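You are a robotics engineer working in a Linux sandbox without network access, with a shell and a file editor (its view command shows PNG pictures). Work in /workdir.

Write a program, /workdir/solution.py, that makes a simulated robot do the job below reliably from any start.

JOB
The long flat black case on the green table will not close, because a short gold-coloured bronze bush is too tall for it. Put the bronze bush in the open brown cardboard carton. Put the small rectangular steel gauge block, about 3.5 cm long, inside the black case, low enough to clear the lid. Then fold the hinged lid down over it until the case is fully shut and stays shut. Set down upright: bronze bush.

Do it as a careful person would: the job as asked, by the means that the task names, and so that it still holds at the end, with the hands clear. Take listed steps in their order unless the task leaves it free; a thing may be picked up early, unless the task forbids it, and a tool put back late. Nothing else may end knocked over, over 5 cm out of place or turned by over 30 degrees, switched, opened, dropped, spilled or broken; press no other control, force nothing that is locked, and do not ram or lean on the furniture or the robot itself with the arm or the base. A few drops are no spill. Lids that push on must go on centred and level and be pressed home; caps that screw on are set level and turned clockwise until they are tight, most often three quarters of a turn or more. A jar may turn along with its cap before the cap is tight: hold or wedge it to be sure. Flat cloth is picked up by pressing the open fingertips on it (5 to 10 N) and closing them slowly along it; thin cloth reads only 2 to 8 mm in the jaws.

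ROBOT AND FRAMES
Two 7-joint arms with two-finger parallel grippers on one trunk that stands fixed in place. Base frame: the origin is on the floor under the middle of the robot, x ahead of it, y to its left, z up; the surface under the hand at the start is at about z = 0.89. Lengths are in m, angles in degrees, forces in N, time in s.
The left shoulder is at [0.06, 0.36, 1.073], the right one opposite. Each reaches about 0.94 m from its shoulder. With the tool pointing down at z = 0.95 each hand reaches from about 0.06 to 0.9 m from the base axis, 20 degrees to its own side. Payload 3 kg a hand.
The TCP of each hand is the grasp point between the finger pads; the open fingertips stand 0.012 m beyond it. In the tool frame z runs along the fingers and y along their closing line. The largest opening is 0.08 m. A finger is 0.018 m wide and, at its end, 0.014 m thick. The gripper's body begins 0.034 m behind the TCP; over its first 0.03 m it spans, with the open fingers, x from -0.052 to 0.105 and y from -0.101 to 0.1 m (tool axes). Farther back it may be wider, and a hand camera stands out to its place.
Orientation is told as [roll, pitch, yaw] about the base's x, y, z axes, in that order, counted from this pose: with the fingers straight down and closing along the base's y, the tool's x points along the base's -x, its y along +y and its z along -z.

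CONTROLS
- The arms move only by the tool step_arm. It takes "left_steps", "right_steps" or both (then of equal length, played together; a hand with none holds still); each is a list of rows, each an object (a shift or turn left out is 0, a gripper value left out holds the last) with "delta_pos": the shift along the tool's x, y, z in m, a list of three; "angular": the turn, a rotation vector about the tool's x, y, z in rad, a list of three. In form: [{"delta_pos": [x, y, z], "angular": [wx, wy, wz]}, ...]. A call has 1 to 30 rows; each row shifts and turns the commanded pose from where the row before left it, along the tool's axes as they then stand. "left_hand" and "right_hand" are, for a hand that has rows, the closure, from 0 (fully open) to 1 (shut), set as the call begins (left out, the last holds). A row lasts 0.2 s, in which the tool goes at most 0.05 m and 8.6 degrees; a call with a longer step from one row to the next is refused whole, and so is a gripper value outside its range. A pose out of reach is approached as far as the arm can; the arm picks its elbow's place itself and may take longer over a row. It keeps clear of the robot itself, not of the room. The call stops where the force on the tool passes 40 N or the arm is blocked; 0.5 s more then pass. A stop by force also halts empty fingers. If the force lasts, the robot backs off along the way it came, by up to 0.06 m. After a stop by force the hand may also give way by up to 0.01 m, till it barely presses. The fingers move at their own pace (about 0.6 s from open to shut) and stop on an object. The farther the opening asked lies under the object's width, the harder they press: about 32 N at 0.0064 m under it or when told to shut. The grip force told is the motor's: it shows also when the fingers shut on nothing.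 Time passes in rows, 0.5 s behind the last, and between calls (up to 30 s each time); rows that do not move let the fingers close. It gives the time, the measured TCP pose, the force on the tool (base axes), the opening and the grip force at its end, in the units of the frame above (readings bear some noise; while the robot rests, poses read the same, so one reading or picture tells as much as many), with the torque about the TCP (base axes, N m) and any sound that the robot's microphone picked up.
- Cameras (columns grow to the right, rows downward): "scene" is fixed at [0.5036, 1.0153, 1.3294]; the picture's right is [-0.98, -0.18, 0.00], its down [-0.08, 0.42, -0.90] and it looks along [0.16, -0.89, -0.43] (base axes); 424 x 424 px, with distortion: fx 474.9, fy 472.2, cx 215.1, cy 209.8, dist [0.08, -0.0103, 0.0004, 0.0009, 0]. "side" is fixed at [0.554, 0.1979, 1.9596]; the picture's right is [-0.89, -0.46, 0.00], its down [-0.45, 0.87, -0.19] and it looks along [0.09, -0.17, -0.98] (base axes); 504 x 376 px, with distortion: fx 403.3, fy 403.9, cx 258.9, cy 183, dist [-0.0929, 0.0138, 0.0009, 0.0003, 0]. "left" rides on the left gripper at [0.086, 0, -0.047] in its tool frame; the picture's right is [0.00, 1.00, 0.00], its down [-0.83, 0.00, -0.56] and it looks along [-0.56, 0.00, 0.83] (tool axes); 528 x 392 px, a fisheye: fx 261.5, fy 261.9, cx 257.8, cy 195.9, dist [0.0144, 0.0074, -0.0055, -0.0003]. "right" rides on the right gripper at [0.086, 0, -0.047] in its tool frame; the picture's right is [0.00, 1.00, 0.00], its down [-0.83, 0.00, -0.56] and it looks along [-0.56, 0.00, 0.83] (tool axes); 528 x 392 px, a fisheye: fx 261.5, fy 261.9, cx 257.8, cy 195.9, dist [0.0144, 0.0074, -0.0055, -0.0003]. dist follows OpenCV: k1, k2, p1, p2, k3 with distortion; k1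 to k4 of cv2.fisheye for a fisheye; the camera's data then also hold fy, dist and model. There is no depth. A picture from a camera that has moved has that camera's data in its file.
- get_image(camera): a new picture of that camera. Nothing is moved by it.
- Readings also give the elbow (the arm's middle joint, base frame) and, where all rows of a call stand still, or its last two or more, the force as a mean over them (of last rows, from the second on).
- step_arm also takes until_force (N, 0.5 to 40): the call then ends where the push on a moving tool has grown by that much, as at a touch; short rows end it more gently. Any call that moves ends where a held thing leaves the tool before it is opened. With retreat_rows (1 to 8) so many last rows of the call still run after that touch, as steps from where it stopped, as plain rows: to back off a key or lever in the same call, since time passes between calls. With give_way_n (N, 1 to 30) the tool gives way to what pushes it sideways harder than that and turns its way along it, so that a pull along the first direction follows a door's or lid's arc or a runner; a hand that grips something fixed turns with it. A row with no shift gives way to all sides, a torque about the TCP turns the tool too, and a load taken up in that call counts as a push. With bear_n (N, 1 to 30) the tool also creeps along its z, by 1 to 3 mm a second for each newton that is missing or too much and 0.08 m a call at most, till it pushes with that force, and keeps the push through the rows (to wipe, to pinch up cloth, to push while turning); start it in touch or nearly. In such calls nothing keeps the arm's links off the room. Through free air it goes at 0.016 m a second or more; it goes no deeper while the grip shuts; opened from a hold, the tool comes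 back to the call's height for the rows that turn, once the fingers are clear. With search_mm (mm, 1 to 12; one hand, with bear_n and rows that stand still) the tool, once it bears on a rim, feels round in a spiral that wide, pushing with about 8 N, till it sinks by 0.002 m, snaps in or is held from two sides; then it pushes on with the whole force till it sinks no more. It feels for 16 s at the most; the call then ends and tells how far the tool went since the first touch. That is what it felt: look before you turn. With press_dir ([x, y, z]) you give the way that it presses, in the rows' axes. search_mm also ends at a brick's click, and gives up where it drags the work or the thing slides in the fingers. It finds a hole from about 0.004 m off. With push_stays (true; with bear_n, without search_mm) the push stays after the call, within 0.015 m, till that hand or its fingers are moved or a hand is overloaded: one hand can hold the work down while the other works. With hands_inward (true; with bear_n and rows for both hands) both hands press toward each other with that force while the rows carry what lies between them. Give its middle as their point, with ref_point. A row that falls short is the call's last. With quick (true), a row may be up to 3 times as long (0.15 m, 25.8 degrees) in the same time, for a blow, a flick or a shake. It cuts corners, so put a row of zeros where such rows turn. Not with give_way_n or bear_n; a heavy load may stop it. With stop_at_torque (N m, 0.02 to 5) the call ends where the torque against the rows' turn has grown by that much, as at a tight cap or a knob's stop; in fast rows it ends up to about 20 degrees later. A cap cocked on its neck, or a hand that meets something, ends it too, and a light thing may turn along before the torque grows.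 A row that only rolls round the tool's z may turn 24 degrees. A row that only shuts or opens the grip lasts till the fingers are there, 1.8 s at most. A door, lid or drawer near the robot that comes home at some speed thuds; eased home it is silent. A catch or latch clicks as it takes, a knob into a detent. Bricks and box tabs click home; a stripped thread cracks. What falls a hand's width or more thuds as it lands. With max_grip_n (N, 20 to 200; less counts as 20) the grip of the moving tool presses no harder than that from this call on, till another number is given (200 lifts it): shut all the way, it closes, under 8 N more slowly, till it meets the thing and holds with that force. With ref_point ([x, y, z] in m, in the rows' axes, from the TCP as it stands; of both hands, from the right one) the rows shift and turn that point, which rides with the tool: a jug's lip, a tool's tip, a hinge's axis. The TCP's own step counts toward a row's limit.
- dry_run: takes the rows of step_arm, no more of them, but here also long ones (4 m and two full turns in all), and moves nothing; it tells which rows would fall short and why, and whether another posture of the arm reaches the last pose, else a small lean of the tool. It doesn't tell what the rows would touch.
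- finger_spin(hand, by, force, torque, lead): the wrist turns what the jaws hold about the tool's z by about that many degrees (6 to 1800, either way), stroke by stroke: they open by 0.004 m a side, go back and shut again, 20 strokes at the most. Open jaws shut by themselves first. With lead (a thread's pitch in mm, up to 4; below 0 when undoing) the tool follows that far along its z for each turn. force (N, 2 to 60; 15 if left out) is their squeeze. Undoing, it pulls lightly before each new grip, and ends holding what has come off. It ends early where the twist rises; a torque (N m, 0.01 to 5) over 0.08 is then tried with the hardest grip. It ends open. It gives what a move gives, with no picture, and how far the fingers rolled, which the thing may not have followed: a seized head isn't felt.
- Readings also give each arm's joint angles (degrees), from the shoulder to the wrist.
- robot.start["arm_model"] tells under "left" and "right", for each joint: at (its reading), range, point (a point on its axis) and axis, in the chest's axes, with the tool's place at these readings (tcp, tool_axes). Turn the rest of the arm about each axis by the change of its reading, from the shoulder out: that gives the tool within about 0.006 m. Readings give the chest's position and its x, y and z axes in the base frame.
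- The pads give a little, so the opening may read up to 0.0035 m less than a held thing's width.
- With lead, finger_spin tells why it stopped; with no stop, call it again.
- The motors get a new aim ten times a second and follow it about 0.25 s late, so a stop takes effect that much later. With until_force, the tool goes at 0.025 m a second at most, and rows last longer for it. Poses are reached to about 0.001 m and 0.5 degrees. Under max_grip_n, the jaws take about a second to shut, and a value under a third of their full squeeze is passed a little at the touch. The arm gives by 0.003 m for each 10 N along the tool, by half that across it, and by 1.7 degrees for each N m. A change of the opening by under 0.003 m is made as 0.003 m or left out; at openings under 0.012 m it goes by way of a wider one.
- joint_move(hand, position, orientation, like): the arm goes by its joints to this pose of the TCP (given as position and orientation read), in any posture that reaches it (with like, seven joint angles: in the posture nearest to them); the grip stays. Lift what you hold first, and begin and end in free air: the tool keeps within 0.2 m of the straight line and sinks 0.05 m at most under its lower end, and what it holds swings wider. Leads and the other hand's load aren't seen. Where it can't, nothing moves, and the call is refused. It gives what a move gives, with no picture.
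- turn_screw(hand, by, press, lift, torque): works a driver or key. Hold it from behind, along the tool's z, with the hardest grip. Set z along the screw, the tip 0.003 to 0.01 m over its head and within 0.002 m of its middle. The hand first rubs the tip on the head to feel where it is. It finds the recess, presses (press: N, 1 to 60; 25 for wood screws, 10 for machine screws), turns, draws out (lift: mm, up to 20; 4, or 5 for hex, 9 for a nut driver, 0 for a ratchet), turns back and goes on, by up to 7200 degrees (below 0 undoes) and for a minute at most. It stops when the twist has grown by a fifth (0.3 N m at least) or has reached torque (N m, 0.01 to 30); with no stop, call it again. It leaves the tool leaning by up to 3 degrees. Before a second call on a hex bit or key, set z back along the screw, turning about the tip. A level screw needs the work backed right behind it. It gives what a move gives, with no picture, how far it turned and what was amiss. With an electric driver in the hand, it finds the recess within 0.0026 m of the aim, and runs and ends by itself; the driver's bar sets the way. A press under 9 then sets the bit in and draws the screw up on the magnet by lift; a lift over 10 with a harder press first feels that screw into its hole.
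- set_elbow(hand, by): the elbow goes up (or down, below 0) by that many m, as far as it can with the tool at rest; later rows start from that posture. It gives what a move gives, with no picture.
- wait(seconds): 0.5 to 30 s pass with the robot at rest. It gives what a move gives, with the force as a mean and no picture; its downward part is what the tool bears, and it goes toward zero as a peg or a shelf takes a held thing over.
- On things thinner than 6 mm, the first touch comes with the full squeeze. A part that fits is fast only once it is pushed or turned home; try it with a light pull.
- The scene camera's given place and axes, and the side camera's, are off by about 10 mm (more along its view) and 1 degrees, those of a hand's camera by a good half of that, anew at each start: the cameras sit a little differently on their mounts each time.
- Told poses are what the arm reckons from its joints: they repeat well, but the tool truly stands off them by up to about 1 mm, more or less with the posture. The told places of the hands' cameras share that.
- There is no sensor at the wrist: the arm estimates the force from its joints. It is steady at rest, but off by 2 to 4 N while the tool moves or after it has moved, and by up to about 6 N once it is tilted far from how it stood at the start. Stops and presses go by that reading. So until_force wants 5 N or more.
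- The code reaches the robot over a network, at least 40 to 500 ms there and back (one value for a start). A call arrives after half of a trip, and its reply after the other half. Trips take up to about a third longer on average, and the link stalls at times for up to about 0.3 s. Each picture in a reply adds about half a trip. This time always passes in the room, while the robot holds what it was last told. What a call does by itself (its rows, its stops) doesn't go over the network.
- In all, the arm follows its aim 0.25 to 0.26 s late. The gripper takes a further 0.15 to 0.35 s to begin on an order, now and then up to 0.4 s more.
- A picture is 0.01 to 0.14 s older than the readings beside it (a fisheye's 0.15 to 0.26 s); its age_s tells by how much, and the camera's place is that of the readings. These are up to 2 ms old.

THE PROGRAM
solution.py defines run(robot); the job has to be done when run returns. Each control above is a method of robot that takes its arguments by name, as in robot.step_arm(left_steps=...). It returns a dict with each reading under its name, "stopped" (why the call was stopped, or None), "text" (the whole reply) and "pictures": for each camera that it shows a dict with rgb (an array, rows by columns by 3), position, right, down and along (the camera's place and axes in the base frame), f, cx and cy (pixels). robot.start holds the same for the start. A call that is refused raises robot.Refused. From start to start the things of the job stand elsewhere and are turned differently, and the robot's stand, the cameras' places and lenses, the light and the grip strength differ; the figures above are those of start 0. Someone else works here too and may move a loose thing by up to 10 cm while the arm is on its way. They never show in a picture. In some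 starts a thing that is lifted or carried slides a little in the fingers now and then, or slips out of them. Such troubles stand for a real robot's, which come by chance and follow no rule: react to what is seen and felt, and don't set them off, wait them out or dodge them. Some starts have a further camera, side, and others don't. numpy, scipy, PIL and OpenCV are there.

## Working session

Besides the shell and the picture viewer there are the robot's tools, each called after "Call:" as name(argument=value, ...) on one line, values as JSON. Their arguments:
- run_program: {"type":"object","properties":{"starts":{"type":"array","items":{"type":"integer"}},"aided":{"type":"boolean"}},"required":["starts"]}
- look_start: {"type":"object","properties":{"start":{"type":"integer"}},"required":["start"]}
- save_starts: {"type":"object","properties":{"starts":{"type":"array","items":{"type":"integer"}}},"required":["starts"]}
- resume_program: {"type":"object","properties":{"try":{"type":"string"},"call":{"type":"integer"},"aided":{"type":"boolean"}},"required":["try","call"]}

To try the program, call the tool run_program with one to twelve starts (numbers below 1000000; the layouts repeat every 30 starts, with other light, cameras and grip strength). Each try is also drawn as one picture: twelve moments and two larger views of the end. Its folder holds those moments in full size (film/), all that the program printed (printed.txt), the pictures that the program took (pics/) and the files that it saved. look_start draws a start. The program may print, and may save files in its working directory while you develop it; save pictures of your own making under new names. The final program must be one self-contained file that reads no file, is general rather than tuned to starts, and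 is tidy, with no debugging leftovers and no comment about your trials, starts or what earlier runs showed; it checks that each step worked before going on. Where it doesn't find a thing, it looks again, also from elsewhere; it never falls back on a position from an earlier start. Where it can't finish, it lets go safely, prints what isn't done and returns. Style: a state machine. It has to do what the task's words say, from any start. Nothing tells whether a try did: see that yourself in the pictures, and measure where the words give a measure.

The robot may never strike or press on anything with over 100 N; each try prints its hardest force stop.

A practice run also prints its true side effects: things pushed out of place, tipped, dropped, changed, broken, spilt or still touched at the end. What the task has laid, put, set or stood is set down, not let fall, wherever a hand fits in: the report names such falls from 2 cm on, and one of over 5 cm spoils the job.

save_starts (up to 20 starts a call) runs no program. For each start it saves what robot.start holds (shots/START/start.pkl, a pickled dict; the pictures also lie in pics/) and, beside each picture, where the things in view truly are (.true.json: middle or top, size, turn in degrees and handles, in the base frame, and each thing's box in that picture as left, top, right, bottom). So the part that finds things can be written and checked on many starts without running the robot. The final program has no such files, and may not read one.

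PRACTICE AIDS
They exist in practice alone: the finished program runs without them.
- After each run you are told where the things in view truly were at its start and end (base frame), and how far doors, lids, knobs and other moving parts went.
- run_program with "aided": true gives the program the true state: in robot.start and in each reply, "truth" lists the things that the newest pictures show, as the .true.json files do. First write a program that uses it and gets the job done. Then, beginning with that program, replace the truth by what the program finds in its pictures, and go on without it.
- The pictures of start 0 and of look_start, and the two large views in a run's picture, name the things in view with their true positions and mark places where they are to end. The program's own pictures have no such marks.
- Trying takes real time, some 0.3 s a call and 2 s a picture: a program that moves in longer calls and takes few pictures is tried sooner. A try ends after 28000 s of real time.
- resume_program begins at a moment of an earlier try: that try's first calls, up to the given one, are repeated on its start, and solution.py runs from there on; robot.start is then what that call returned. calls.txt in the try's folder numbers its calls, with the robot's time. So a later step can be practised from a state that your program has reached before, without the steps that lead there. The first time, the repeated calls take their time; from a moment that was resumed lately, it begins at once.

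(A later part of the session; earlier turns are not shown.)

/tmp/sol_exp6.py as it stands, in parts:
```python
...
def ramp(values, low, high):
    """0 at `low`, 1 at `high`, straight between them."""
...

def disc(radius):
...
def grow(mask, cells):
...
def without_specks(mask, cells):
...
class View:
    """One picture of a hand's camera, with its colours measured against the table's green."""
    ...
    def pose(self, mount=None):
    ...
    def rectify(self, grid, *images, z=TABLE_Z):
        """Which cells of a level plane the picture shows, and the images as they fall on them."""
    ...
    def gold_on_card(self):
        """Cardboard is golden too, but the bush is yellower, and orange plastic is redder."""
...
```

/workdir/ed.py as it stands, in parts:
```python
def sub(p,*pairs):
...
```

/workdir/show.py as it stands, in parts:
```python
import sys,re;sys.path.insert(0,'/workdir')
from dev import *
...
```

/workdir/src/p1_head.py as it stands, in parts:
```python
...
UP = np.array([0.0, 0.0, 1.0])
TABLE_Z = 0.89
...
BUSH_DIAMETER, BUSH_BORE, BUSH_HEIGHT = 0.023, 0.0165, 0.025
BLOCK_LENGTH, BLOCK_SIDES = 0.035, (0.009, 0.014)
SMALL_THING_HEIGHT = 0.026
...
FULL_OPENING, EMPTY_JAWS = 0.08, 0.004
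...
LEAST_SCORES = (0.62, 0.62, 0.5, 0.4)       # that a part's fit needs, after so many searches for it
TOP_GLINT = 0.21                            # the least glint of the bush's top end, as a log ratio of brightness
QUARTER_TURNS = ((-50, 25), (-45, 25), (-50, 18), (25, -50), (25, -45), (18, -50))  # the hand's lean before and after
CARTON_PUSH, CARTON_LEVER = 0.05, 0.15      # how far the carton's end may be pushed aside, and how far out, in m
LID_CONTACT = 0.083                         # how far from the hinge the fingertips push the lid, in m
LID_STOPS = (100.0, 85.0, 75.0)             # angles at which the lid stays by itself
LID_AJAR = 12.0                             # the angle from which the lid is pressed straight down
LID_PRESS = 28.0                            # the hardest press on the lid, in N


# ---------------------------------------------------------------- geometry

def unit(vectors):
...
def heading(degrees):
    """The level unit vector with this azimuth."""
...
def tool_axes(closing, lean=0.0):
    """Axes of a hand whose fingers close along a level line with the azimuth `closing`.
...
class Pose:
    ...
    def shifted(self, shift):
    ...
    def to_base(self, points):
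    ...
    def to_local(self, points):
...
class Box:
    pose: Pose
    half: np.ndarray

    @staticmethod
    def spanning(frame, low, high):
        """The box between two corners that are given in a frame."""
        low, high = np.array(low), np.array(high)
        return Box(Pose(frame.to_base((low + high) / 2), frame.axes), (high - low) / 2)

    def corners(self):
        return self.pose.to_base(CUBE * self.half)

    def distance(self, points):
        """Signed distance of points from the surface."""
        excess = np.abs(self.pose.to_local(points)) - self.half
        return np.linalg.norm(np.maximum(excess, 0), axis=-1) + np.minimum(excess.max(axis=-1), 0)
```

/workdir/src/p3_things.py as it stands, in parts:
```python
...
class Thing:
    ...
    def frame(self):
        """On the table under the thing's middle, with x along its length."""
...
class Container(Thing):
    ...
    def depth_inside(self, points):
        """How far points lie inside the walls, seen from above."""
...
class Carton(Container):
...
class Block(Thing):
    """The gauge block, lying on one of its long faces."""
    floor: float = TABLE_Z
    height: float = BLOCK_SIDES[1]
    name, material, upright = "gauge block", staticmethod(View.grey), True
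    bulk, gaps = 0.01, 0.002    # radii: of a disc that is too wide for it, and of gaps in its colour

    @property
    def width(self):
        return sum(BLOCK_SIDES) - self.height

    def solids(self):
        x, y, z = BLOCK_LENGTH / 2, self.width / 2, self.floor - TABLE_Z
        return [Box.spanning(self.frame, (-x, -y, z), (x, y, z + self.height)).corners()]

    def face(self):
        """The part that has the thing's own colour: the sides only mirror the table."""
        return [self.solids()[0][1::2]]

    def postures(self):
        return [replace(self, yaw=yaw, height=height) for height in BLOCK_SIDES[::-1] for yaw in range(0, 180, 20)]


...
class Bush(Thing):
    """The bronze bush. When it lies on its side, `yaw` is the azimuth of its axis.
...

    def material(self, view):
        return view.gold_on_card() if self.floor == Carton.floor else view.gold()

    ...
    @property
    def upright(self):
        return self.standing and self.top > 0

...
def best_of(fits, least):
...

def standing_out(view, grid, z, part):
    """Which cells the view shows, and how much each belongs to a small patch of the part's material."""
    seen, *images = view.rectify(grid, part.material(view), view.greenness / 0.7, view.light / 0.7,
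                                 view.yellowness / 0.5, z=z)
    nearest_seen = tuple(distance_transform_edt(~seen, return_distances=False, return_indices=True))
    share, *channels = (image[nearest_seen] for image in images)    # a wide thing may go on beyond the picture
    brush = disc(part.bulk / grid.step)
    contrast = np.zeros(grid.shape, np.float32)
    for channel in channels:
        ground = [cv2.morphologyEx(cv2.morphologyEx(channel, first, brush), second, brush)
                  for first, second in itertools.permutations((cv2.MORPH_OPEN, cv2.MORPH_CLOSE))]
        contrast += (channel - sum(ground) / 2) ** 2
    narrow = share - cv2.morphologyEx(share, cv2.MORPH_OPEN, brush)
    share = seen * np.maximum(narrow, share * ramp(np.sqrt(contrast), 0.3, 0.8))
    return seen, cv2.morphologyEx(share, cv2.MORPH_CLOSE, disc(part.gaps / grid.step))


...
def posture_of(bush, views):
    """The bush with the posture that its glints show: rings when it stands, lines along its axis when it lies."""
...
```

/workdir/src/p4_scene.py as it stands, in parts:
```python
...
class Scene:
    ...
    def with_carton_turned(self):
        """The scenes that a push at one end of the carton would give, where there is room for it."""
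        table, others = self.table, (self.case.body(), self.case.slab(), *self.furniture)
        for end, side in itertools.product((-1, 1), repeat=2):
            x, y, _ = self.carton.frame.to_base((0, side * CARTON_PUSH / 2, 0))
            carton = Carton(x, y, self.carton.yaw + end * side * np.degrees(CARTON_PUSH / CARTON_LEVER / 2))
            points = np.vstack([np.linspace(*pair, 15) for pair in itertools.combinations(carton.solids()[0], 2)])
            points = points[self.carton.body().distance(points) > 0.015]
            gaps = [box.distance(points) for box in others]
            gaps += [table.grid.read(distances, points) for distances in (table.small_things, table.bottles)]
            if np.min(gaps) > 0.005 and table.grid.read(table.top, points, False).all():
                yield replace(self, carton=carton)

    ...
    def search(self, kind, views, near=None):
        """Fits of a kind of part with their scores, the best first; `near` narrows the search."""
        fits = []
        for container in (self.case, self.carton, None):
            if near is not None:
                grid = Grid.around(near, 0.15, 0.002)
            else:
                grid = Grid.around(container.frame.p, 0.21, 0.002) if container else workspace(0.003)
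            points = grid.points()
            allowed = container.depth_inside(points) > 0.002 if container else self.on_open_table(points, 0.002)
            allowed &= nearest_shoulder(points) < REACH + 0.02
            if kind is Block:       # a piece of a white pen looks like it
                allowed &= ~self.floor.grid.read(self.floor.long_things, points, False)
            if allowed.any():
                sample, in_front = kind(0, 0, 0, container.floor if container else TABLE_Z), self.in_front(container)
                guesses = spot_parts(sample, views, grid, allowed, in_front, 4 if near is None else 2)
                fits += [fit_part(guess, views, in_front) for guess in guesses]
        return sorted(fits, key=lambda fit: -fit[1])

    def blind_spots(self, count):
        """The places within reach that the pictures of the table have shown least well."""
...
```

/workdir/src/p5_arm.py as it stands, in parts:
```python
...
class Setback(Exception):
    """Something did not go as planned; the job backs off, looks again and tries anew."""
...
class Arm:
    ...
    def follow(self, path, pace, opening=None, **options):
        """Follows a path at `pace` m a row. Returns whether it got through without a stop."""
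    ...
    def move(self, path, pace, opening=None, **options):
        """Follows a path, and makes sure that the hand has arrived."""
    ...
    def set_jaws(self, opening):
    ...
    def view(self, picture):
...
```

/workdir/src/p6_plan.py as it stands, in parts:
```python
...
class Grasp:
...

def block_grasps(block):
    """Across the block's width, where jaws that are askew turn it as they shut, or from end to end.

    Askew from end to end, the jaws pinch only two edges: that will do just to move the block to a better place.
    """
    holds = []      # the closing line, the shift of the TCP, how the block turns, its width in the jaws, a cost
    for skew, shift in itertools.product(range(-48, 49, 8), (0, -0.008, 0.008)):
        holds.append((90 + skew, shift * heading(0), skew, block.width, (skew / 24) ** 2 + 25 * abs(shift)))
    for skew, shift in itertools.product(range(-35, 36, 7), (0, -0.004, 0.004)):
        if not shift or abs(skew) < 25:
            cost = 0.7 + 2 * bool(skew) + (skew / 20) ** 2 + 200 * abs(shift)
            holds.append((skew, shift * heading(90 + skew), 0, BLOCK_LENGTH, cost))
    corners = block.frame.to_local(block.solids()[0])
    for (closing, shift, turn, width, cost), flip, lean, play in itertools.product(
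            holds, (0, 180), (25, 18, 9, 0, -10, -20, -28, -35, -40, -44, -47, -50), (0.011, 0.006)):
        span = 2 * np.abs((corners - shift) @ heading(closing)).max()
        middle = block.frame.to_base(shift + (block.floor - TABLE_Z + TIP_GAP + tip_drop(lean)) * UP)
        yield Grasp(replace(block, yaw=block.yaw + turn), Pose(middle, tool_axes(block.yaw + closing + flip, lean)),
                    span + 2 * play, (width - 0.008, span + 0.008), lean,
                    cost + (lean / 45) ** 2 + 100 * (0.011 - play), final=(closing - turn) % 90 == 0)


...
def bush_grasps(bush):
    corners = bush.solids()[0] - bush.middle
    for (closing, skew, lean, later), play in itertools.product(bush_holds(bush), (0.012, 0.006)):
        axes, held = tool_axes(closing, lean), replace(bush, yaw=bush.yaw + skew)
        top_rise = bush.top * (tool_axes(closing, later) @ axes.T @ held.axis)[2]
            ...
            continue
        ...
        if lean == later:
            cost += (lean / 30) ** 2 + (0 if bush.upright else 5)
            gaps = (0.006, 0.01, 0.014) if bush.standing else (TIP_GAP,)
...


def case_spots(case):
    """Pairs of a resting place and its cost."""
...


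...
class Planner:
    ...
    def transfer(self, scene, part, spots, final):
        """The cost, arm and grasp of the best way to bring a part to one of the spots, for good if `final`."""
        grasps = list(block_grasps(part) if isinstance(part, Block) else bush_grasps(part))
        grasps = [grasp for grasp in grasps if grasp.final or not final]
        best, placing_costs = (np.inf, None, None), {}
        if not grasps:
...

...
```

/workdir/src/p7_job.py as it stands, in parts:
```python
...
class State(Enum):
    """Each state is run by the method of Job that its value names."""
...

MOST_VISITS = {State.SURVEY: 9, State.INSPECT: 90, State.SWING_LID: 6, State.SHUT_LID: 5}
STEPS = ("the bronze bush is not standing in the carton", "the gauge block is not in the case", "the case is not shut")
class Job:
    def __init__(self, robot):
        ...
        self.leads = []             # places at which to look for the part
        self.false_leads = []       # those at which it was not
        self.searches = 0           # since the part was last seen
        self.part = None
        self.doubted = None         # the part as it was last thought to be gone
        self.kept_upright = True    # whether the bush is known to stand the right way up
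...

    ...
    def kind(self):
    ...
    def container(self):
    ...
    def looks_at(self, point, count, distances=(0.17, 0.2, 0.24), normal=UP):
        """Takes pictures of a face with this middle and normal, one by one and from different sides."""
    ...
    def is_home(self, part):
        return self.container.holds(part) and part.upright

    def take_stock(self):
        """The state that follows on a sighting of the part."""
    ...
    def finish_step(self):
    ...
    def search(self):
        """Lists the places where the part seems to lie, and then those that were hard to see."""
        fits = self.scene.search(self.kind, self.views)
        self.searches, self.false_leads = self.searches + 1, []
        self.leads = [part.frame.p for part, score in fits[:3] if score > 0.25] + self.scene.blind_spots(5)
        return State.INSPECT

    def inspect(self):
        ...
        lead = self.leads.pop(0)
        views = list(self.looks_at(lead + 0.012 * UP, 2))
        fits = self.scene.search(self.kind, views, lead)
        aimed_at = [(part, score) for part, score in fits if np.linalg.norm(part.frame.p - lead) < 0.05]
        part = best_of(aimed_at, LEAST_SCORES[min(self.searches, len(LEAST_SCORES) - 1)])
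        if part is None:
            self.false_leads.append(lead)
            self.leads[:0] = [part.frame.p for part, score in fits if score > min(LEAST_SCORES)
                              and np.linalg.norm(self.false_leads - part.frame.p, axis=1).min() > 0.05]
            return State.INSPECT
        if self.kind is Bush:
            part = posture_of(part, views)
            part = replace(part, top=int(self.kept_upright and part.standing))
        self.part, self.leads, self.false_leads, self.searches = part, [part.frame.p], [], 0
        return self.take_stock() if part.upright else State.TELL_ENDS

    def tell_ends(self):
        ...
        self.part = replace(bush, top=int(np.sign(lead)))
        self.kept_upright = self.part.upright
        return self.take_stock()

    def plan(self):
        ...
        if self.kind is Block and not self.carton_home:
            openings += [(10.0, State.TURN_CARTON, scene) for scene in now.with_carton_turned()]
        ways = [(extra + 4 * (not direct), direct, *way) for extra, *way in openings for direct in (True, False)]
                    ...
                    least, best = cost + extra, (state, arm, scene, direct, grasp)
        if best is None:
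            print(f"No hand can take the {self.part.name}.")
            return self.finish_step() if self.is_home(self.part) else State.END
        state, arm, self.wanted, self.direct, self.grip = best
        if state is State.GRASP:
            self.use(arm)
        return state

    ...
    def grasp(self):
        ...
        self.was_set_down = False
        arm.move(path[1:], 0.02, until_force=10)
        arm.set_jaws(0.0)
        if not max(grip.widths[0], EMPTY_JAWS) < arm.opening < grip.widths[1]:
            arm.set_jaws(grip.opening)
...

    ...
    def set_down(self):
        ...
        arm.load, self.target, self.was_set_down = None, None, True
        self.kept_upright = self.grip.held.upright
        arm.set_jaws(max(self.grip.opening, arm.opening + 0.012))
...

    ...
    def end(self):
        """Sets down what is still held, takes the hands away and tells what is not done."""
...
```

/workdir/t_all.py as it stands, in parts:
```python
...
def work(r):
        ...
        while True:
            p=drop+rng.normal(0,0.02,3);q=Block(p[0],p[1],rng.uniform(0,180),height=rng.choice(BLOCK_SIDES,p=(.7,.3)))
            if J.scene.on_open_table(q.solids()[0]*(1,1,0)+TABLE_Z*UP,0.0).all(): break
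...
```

View /tmp/a.png

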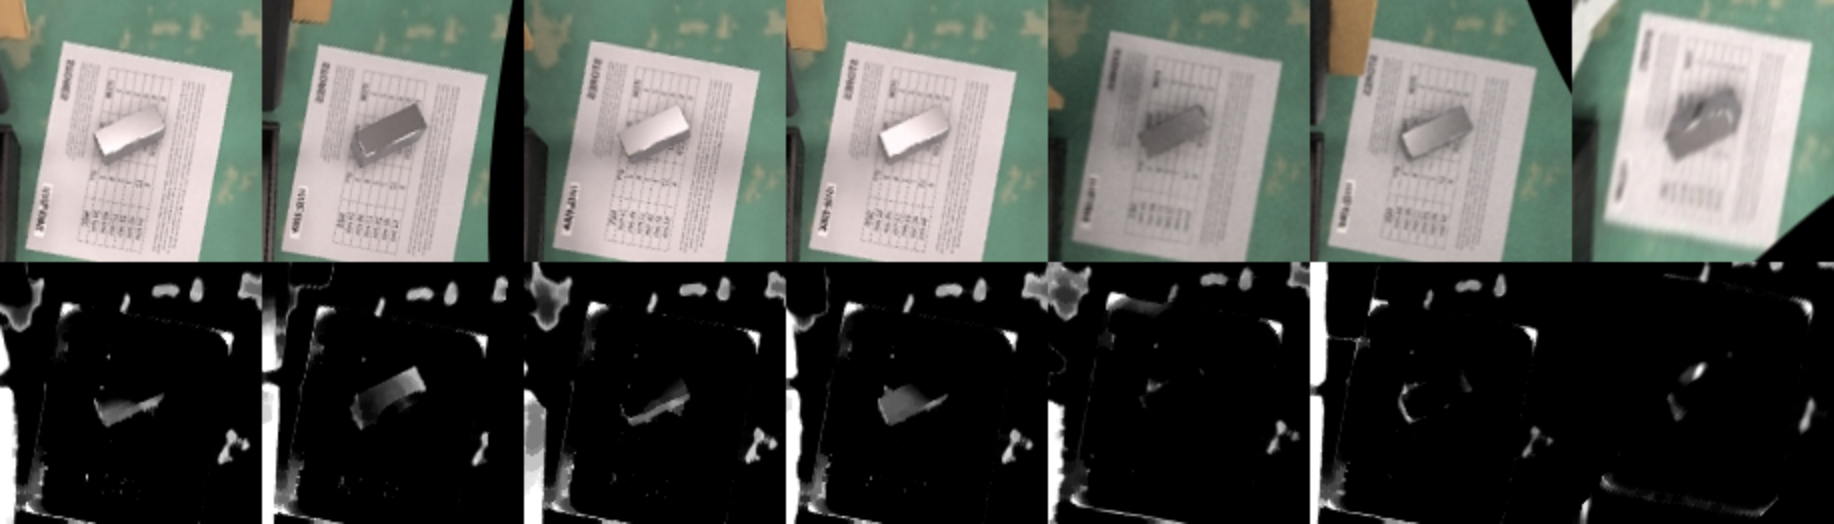

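```bash
cd /workdir; cp -r src /tmp/src_before_end; cat > /tmp/e.py <<'EOF'
import sys; sys.path.insert(0,'/workdir')
from ed import sub
sub('src/p1_head.py',
("BLOCK_LENGTH, BLOCK_SIDES = 0.035, (0.009, 0.014)","BLOCK_SIZE = (0.035, 0.014, 0.009)"),
("""QUARTER_TURNS = ((-50, 25), (-45, 25), (-50, 18), (25, -50), (25, -45), (18, -50))  # the hand's lean before and after
CARTON_PUSH, CARTON_LEVER = 0.05, 0.15      # how far the carton's end may be pushed aside, and how far out, in m
""","""CARTON_PUSHES = (0.05, 0.07, 0.09)          # how far the carton's end may be pushed aside for a while, in m
CARTON_LEVER = 0.15                         # how far from its middle it is pushed, in m
"""),
("""LID_PRESS = 28.0                            # the hardest press on the lid, in N
""","""LID_PRESS = 28.0                            # the hardest press on the lid, in N
# The hand's leans before and after a move that turns the bush over, or that lays the block down from its end.
QUARTER_TURNS = ((-50, 25), (-45, 25), (-50, 18), (25, -50), (25, -45), (18, -50))
TIPPING_TURNS = ((25, -28), (15, -38), (5, -47), (-28, 25), (-38, 15), (-47, 5))
"""))
sub('src/p3_things.py',
('''    """The gauge block, lying on one of its long faces."""
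    floor: float = TABLE_Z
    height: float = BLOCK_SIDES[1]
    name, material, upright = "gauge block", staticmethod(View.grey), True
    bulk, gaps = 0.01, 0.002    # radii: of a disc that is too wide for it, and of gaps in its colour

    @property
    def width(self):
        return sum(BLOCK_SIDES) - self.height

    def solids(self):
        x, y, z = BLOCK_LENGTH / 2, self.width / 2, self.floor - TABLE_Z
        return [Box.spanning(self.frame, (-x, -y, z), (x, y, z + self.height)).corners()]
''','''    """The gauge block, on any of its faces."""
    floor: float = TABLE_Z
    height: float = BLOCK_SIZE[1]
    name, material = "gauge block", staticmethod(View.grey)
    bulk, gaps = 0.01, 0.002    # radii: of a disc that is too wide for it, and of gaps in its colour

    @staticmethod
    def samples(floor):
        return [Block(0, 0, 0, floor, height) for height in BLOCK_SIZE[:2]]

    @property
    def footprint(self):
        """Its length and width, seen from above."""
        return [side for side in BLOCK_SIZE if side != self.height]

    @property
    def right_way_up(self):
        return self.height < BLOCK_SIZE[0]

    def solids(self):
        (length, width), z = self.footprint, self.floor - TABLE_Z
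        low, high = (-length / 2, -width / 2, z), (length / 2, width / 2, z + self.height)
        return [Box.spanning(self.frame, low, high).corners()]
'''),
("""        return [replace(self, yaw=yaw, height=height) for height in BLOCK_SIDES[::-1] for yaw in range(0, 180, 20)]
""","""        heights = BLOCK_SIZE[1:] if self.right_way_up else BLOCK_SIZE[:1]
        return [replace(self, yaw=yaw, height=height) for height in heights for yaw in range(0, 180, 20)]
"""),
("""    def material(self, view):
        return view.gold_on_card()""","""    @staticmethod
    def samples(floor):
        return [Bush(0, 0, 0, floor)]

    def material(self, view):
        return view.gold_on_card()"""),
("""    def upright(self):
""","""    def right_way_up(self):
"""),
('''def standing_out(view, grid, z, part):
    """Which cells the view shows, and how much each belongs to a small patch of the part's material."""
    seen, *images = view.rectify(grid, part.material(view), view.greenness / 0.7, view.light / 0.7,
                                 view.yellowness / 0.5, z=z)
    nearest_seen = tuple(distance_transform_edt(~seen, return_distances=False, return_indices=True))
    share, *channels = (image[nearest_seen] for image in images)    # a wide thing may go on beyond the picture
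''','''def nearest_in(mask):
    """For each cell, the index of the nearest cell of a mask."""
    return tuple(distance_transform_edt(~mask, return_distances=False, return_indices=True))


def unlike_paper(view, grid, z):
    """How much each cell within a sheet of paper is darker or brighter than the sheet, leaving out the print."""
    _, light, paper = view.rectify(grid, view.light, view.paper(), z=z)
    paper = without_specks(~without_specks(paper < 0.5, 0.002 / grid.step), 0.005 / grid.step)
    if not paper.any():
        return np.zeros(grid.shape, np.float32)
    sheet = ~grow(~grow(paper, 0.015 / grid.step), 0.018 / grid.step)
    blank = cv2.morphologyEx(light, cv2.MORPH_CLOSE, disc(0.0025 / grid.step))
    levels = np.uint8(255 * ramp(blank[nearest_in(paper)], -0.5, 1.5))
    ground = cv2.medianBlur(levels, 2 * int(0.03 / grid.step) + 1) / 255 * 2.0 - 0.5
    return sheet * ramp(np.abs(blank - ground), 0.06, 0.16)


def standing_out(view, grid, z, part):
    """Which cells the view shows, and how much each belongs to a small patch of the part's material."""
    seen, *images = view.rectify(grid, part.material(view), view.greenness / 0.7, view.light / 0.7,
                                 view.yellowness / 0.5, z=z)
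    nearest_seen = nearest_in(seen)
    share, *channels = (image[nearest_seen] for image in images)    # a wide thing may go on beyond the picture
'''),
("""    share = seen * np.maximum(narrow, share * ramp(np.sqrt(contrast), 0.3, 0.8))
""","""    distinct = np.maximum(ramp(np.sqrt(contrast), 0.3, 0.8), unlike_paper(view, grid, z))
    share = seen * np.maximum(narrow, share * distinct)
"""))
sub('src/p4_scene.py',
('''        """The scenes that a push at one end of the carton would give, where there is room for it."""
''','''        """Pairs of a push at one end of the carton and the scene that it would give, where there is room for it."""
'''),
("""        for end, side in itertools.product((-1, 1), repeat=2):
            x, y, _ = self.carton.frame.to_base((0, side * CARTON_PUSH / 2, 0))
            carton = Carton(x, y, self.carton.yaw + end * side * np.degrees(CARTON_PUSH / CARTON_LEVER / 2))
""","""        for push, end, side in itertools.product(CARTON_PUSHES, (-1, 1), (-1, 1)):
            x, y, _ = self.carton.frame.to_base((0, side * push / 2, 0))
            carton = Carton(x, y, self.carton.yaw + end * side * np.degrees(push / CARTON_LEVER / 2))
"""),
("yield replace(self, carton=carton)","yield push, replace(self, carton=carton)"),
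("""            if allowed.any():
                sample, in_front = kind(0, 0, 0, container.floor if container else TABLE_Z), self.in_front(container)
                guesses""","""            in_front = self.in_front(container)
            for sample in kind.samples(container.floor if container else TABLE_Z) if allowed.any() else ():
                guesses"""))
sub('src/p6_plan.py',
("""def block_grasps(block):
""",'''def tipping_grasps(block):
    """For a block that stands on end: a hand that leans the other way after the move lays it down."""
    corners = block.frame.to_local(block.solids()[0])
    for side, skew, (lean, later), play in itertools.product(
            range(0, 360, 90), range(-30, 31, 10), TIPPING_TURNS, (0.011, 0.006)):
        span = 2 * np.abs(corners @ heading(side + skew)).max()
        place = block.frame.p + (block.floor - TABLE_Z + 0.72 * block.height) * UP
        yield Grasp(replace(block, yaw=block.yaw + skew), Pose(place, tool_axes(block.yaw + side + skew, lean)),
                    span + 2 * play, (EMPTY_JAWS, span + 0.008), later,
                    (skew / 18) ** 2 + (lean / 45) ** 2 + 100 * (0.011 - play), final=True)


def block_grasps(block):
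'''),
("""    holds = []      #""","""    length, breadth = block.footprint
    holds = []      #"""),
("skew, block.width, (skew","skew, breadth, (skew"),
("0, BLOCK_LENGTH, cost))","0, length, cost))"),
("(0 if bush.upright else 5)","(0 if bush.right_way_up else 5)"),
("""def case_spots(case):""","""def grasps_for(part):
    if isinstance(part, Bush):
        return bush_grasps(part)
    return block_grasps(part) if part.right_way_up else tipping_grasps(part)


def case_spots(case):"""),
("""        grasps = list(block_grasps(part) if isinstance(part, Block) else bush_grasps(part))
        grasps = [grasp for grasp in grasps if grasp.final or not final]
""","""        grasps = [grasp for grasp in grasps_for(part) if grasp.final or not final]
"""))
sub('src/p7_job.py',
("MOST_VISITS = {State.SURVEY: 9, State.INSPECT: 90,","MOST_VISITS = {State.SURVEY: 12, State.INSPECT: 150,"),
("""        self.false_leads = []       # those at which it was not
        self.searches = 0           # since the part was last seen
        self.part = None
""","""        self.tried = []             # those at which it was not found, each with the best score there
        self.searches = 0           # since the part was last seen
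        self.part = None
        self.sure = False           # whether it was seen beyond doubt
"""),
("""        return self.container.holds(part) and part.upright
""","""        return self.container.depth_inside(part.solids()[0]).min() > -0.003 and part.right_way_up

    def untried(self, places):
        return [place for place in places if all(np.linalg.norm(place - lead) > 0.04 for lead, _ in self.tried)]
"""),
('''        """Lists the places where the part seems to lie, and then those that were hard to see."""
        fits = self.scene.search(self.kind, self.views)
        self.searches, self.false_leads = self.searches + 1, []
        self.leads = [part.frame.p for part, score in fits[:3] if score > 0.25] + self.scene.blind_spots(5)
        return State.INSPECT
''','''        """Lists places to look at: likely ones, those around the first that was tried, and those hard to see."""
        likely = [part.frame.p for part, score in self.scene.search(self.kind, self.views) if score > 0.25]
        again = [lead for lead, score in sorted(self.tried, key=lambda tried: -tried[1])[:2] if score > 0.25]
        around = [lead + 0.1 * heading(angle) for lead, _ in self.tried[:1] for angle in range(0, 360, 60)]
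        self.leads = (self.untried(likely)[:3] + self.untried(around) + again
                      + self.untried(self.scene.blind_spots(20))[:5])
        self.searches += 1
        return State.INSPECT
'''),
("""        views = list(self.looks_at(lead + 0.012 * UP, 2))
        fits = self.scene.search(self.kind, views, lead)
        aimed_at = [(part, score) for part, score in fits if np.linalg.norm(part.frame.p - lead) < 0.05]
        part = best_of(aimed_at, LEAST_SCORES[min(self.searches, len(LEAST_SCORES) - 1)])
        if part is None:
            self.false_leads.append(lead)
            self.leads[:0] = [part.frame.p for part, score in fits if score > min(LEAST_SCORES)
                              and np.linalg.norm(self.false_leads - part.frame.p, axis=1).min() > 0.05]
            return State.INSPECT
        if self.kind is Bush:
            part = posture_of(part, views)
            part = replace(part, top=int(self.kept_upright and part.standing))
        self.part, self.leads, self.false_leads, self.searches = part, [part.frame.p], [], 0
        return self.take_stock() if part.upright else State.TELL_ENDS
""","""        views = list(self.looks_at(lead + 0.012 * UP, 2 if self.untried([lead]) else 4))
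        fits = self.scene.search(self.kind, views, lead)
        part, score = next((fit for fit in fits if np.linalg.norm(fit[0].frame.p - lead) < 0.05), (None, 0.0))
        if score < LEAST_SCORES[min(self.searches, len(LEAST_SCORES) - 1)]:
            self.tried.append((lead, score))
            self.leads[:0] = self.untried(part.frame.p for part, score in fits if score > min(LEAST_SCORES))[:2]
            return State.INSPECT
        self.part, self.sure = part, score > LEAST_SCORES[0]
        self.leads, self.tried, self.searches = [part.frame.p], [], 0
        if self.kind is Block:
            return self.take_stock()
        bush = posture_of(part, views)
        self.part = replace(bush, top=int(self.kept_upright and bush.standing))
        return self.take_stock() if self.part.right_way_up else State.TELL_ENDS
"""),
("self.kept_upright = self.part.upright","self.kept_upright = self.part.right_way_up"),
("self.kept_upright = self.grip.held.upright","self.kept_upright = self.grip.held.right_way_up"),
("[(10.0, State.TURN_CARTON, scene) for scene in now.with_carton_turned()]","[(7 + 60 * push, State.TURN_CARTON, scene) for push, scene in now.with_carton_turned()]"),
("""        if best is None:
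            print(f"No hand can take the {self.part.name}.")
            return self.finish_step() if self.is_home(self.part) else State.END
""","""        if best is None:
            if self.sure and self.is_home(self.part):
                return self.finish_step()
            self.views = []
            raise Setback(f"no hand can take the {self.part.name}")
"""),
("""        arm.move(path[1:], 0.02, until_force=10)
        arm.set_jaws(0.0)
""","""        if not arm.follow(path[1:] + path[-1:], 0.02, until_force=10):
            arm.follow([arm.pose.shifted(0.002 * UP)], 0.002)       # the part may lie on the clipboard
        if np.any(np.abs(arm.pose.p - grip.pose.p) > (0.005, 0.005, 0.01)):
            raise Setback(f"the hand has not reached the {self.part.name}")
        arm.set_jaws(0.0)
"""))
sub('t_all.py',("BLOCK_SIDES,p=(.7,.3)","BLOCK_SIZE,p=(.15,.3,.55)"))
EOF
python3 /tmp/e.py; grep -n "upright\|BLOCK_SIDES\|BLOCK_LENGTH\|false_leads" src/*.py; python3 t_paper.py
```

```text
src/p7_job.py:43:        self.kept_upright = True    # whether the bush is known to stand the right way up
src/p7_job.py:205:        self.part = replace(bush, top=int(self.kept_upright and bush.standing))
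src/p7_job.py:218:        self.kept_upright = self.part.right_way_up
src/p7_job.py:299:        self.kept_upright = False
src/p7_job.py:327:        self.kept_upright = self.grip.held.right_way_up
22 inspect 0.71 0.0088 255
23 inspect 0.8 0.0019 255
24 inspect 0.66 0.0071 255
25 inspect 0.73 0.0082 255
36 inspect 0.64 0.0023 252
73 inspect 0.5 0.0037 241
184 inspect 0.68 0.0014 255
[(np.float64(0.856), np.float64(-0.054), 0.6), (np.float64(0.804), np.float64(-0.009), 0.48), (np.float64(0.849), np.float64(-0.035), 0.4), (np.float64(0.791), np.float64(-0.032), 0.27), (np.float64(0.804), np.float64(0.005), 0.25), (np.float64(0.744), np.float64(-0.043), -1.0), (np.float64(0.782), np.float64(-0.041), -1.0)]
```

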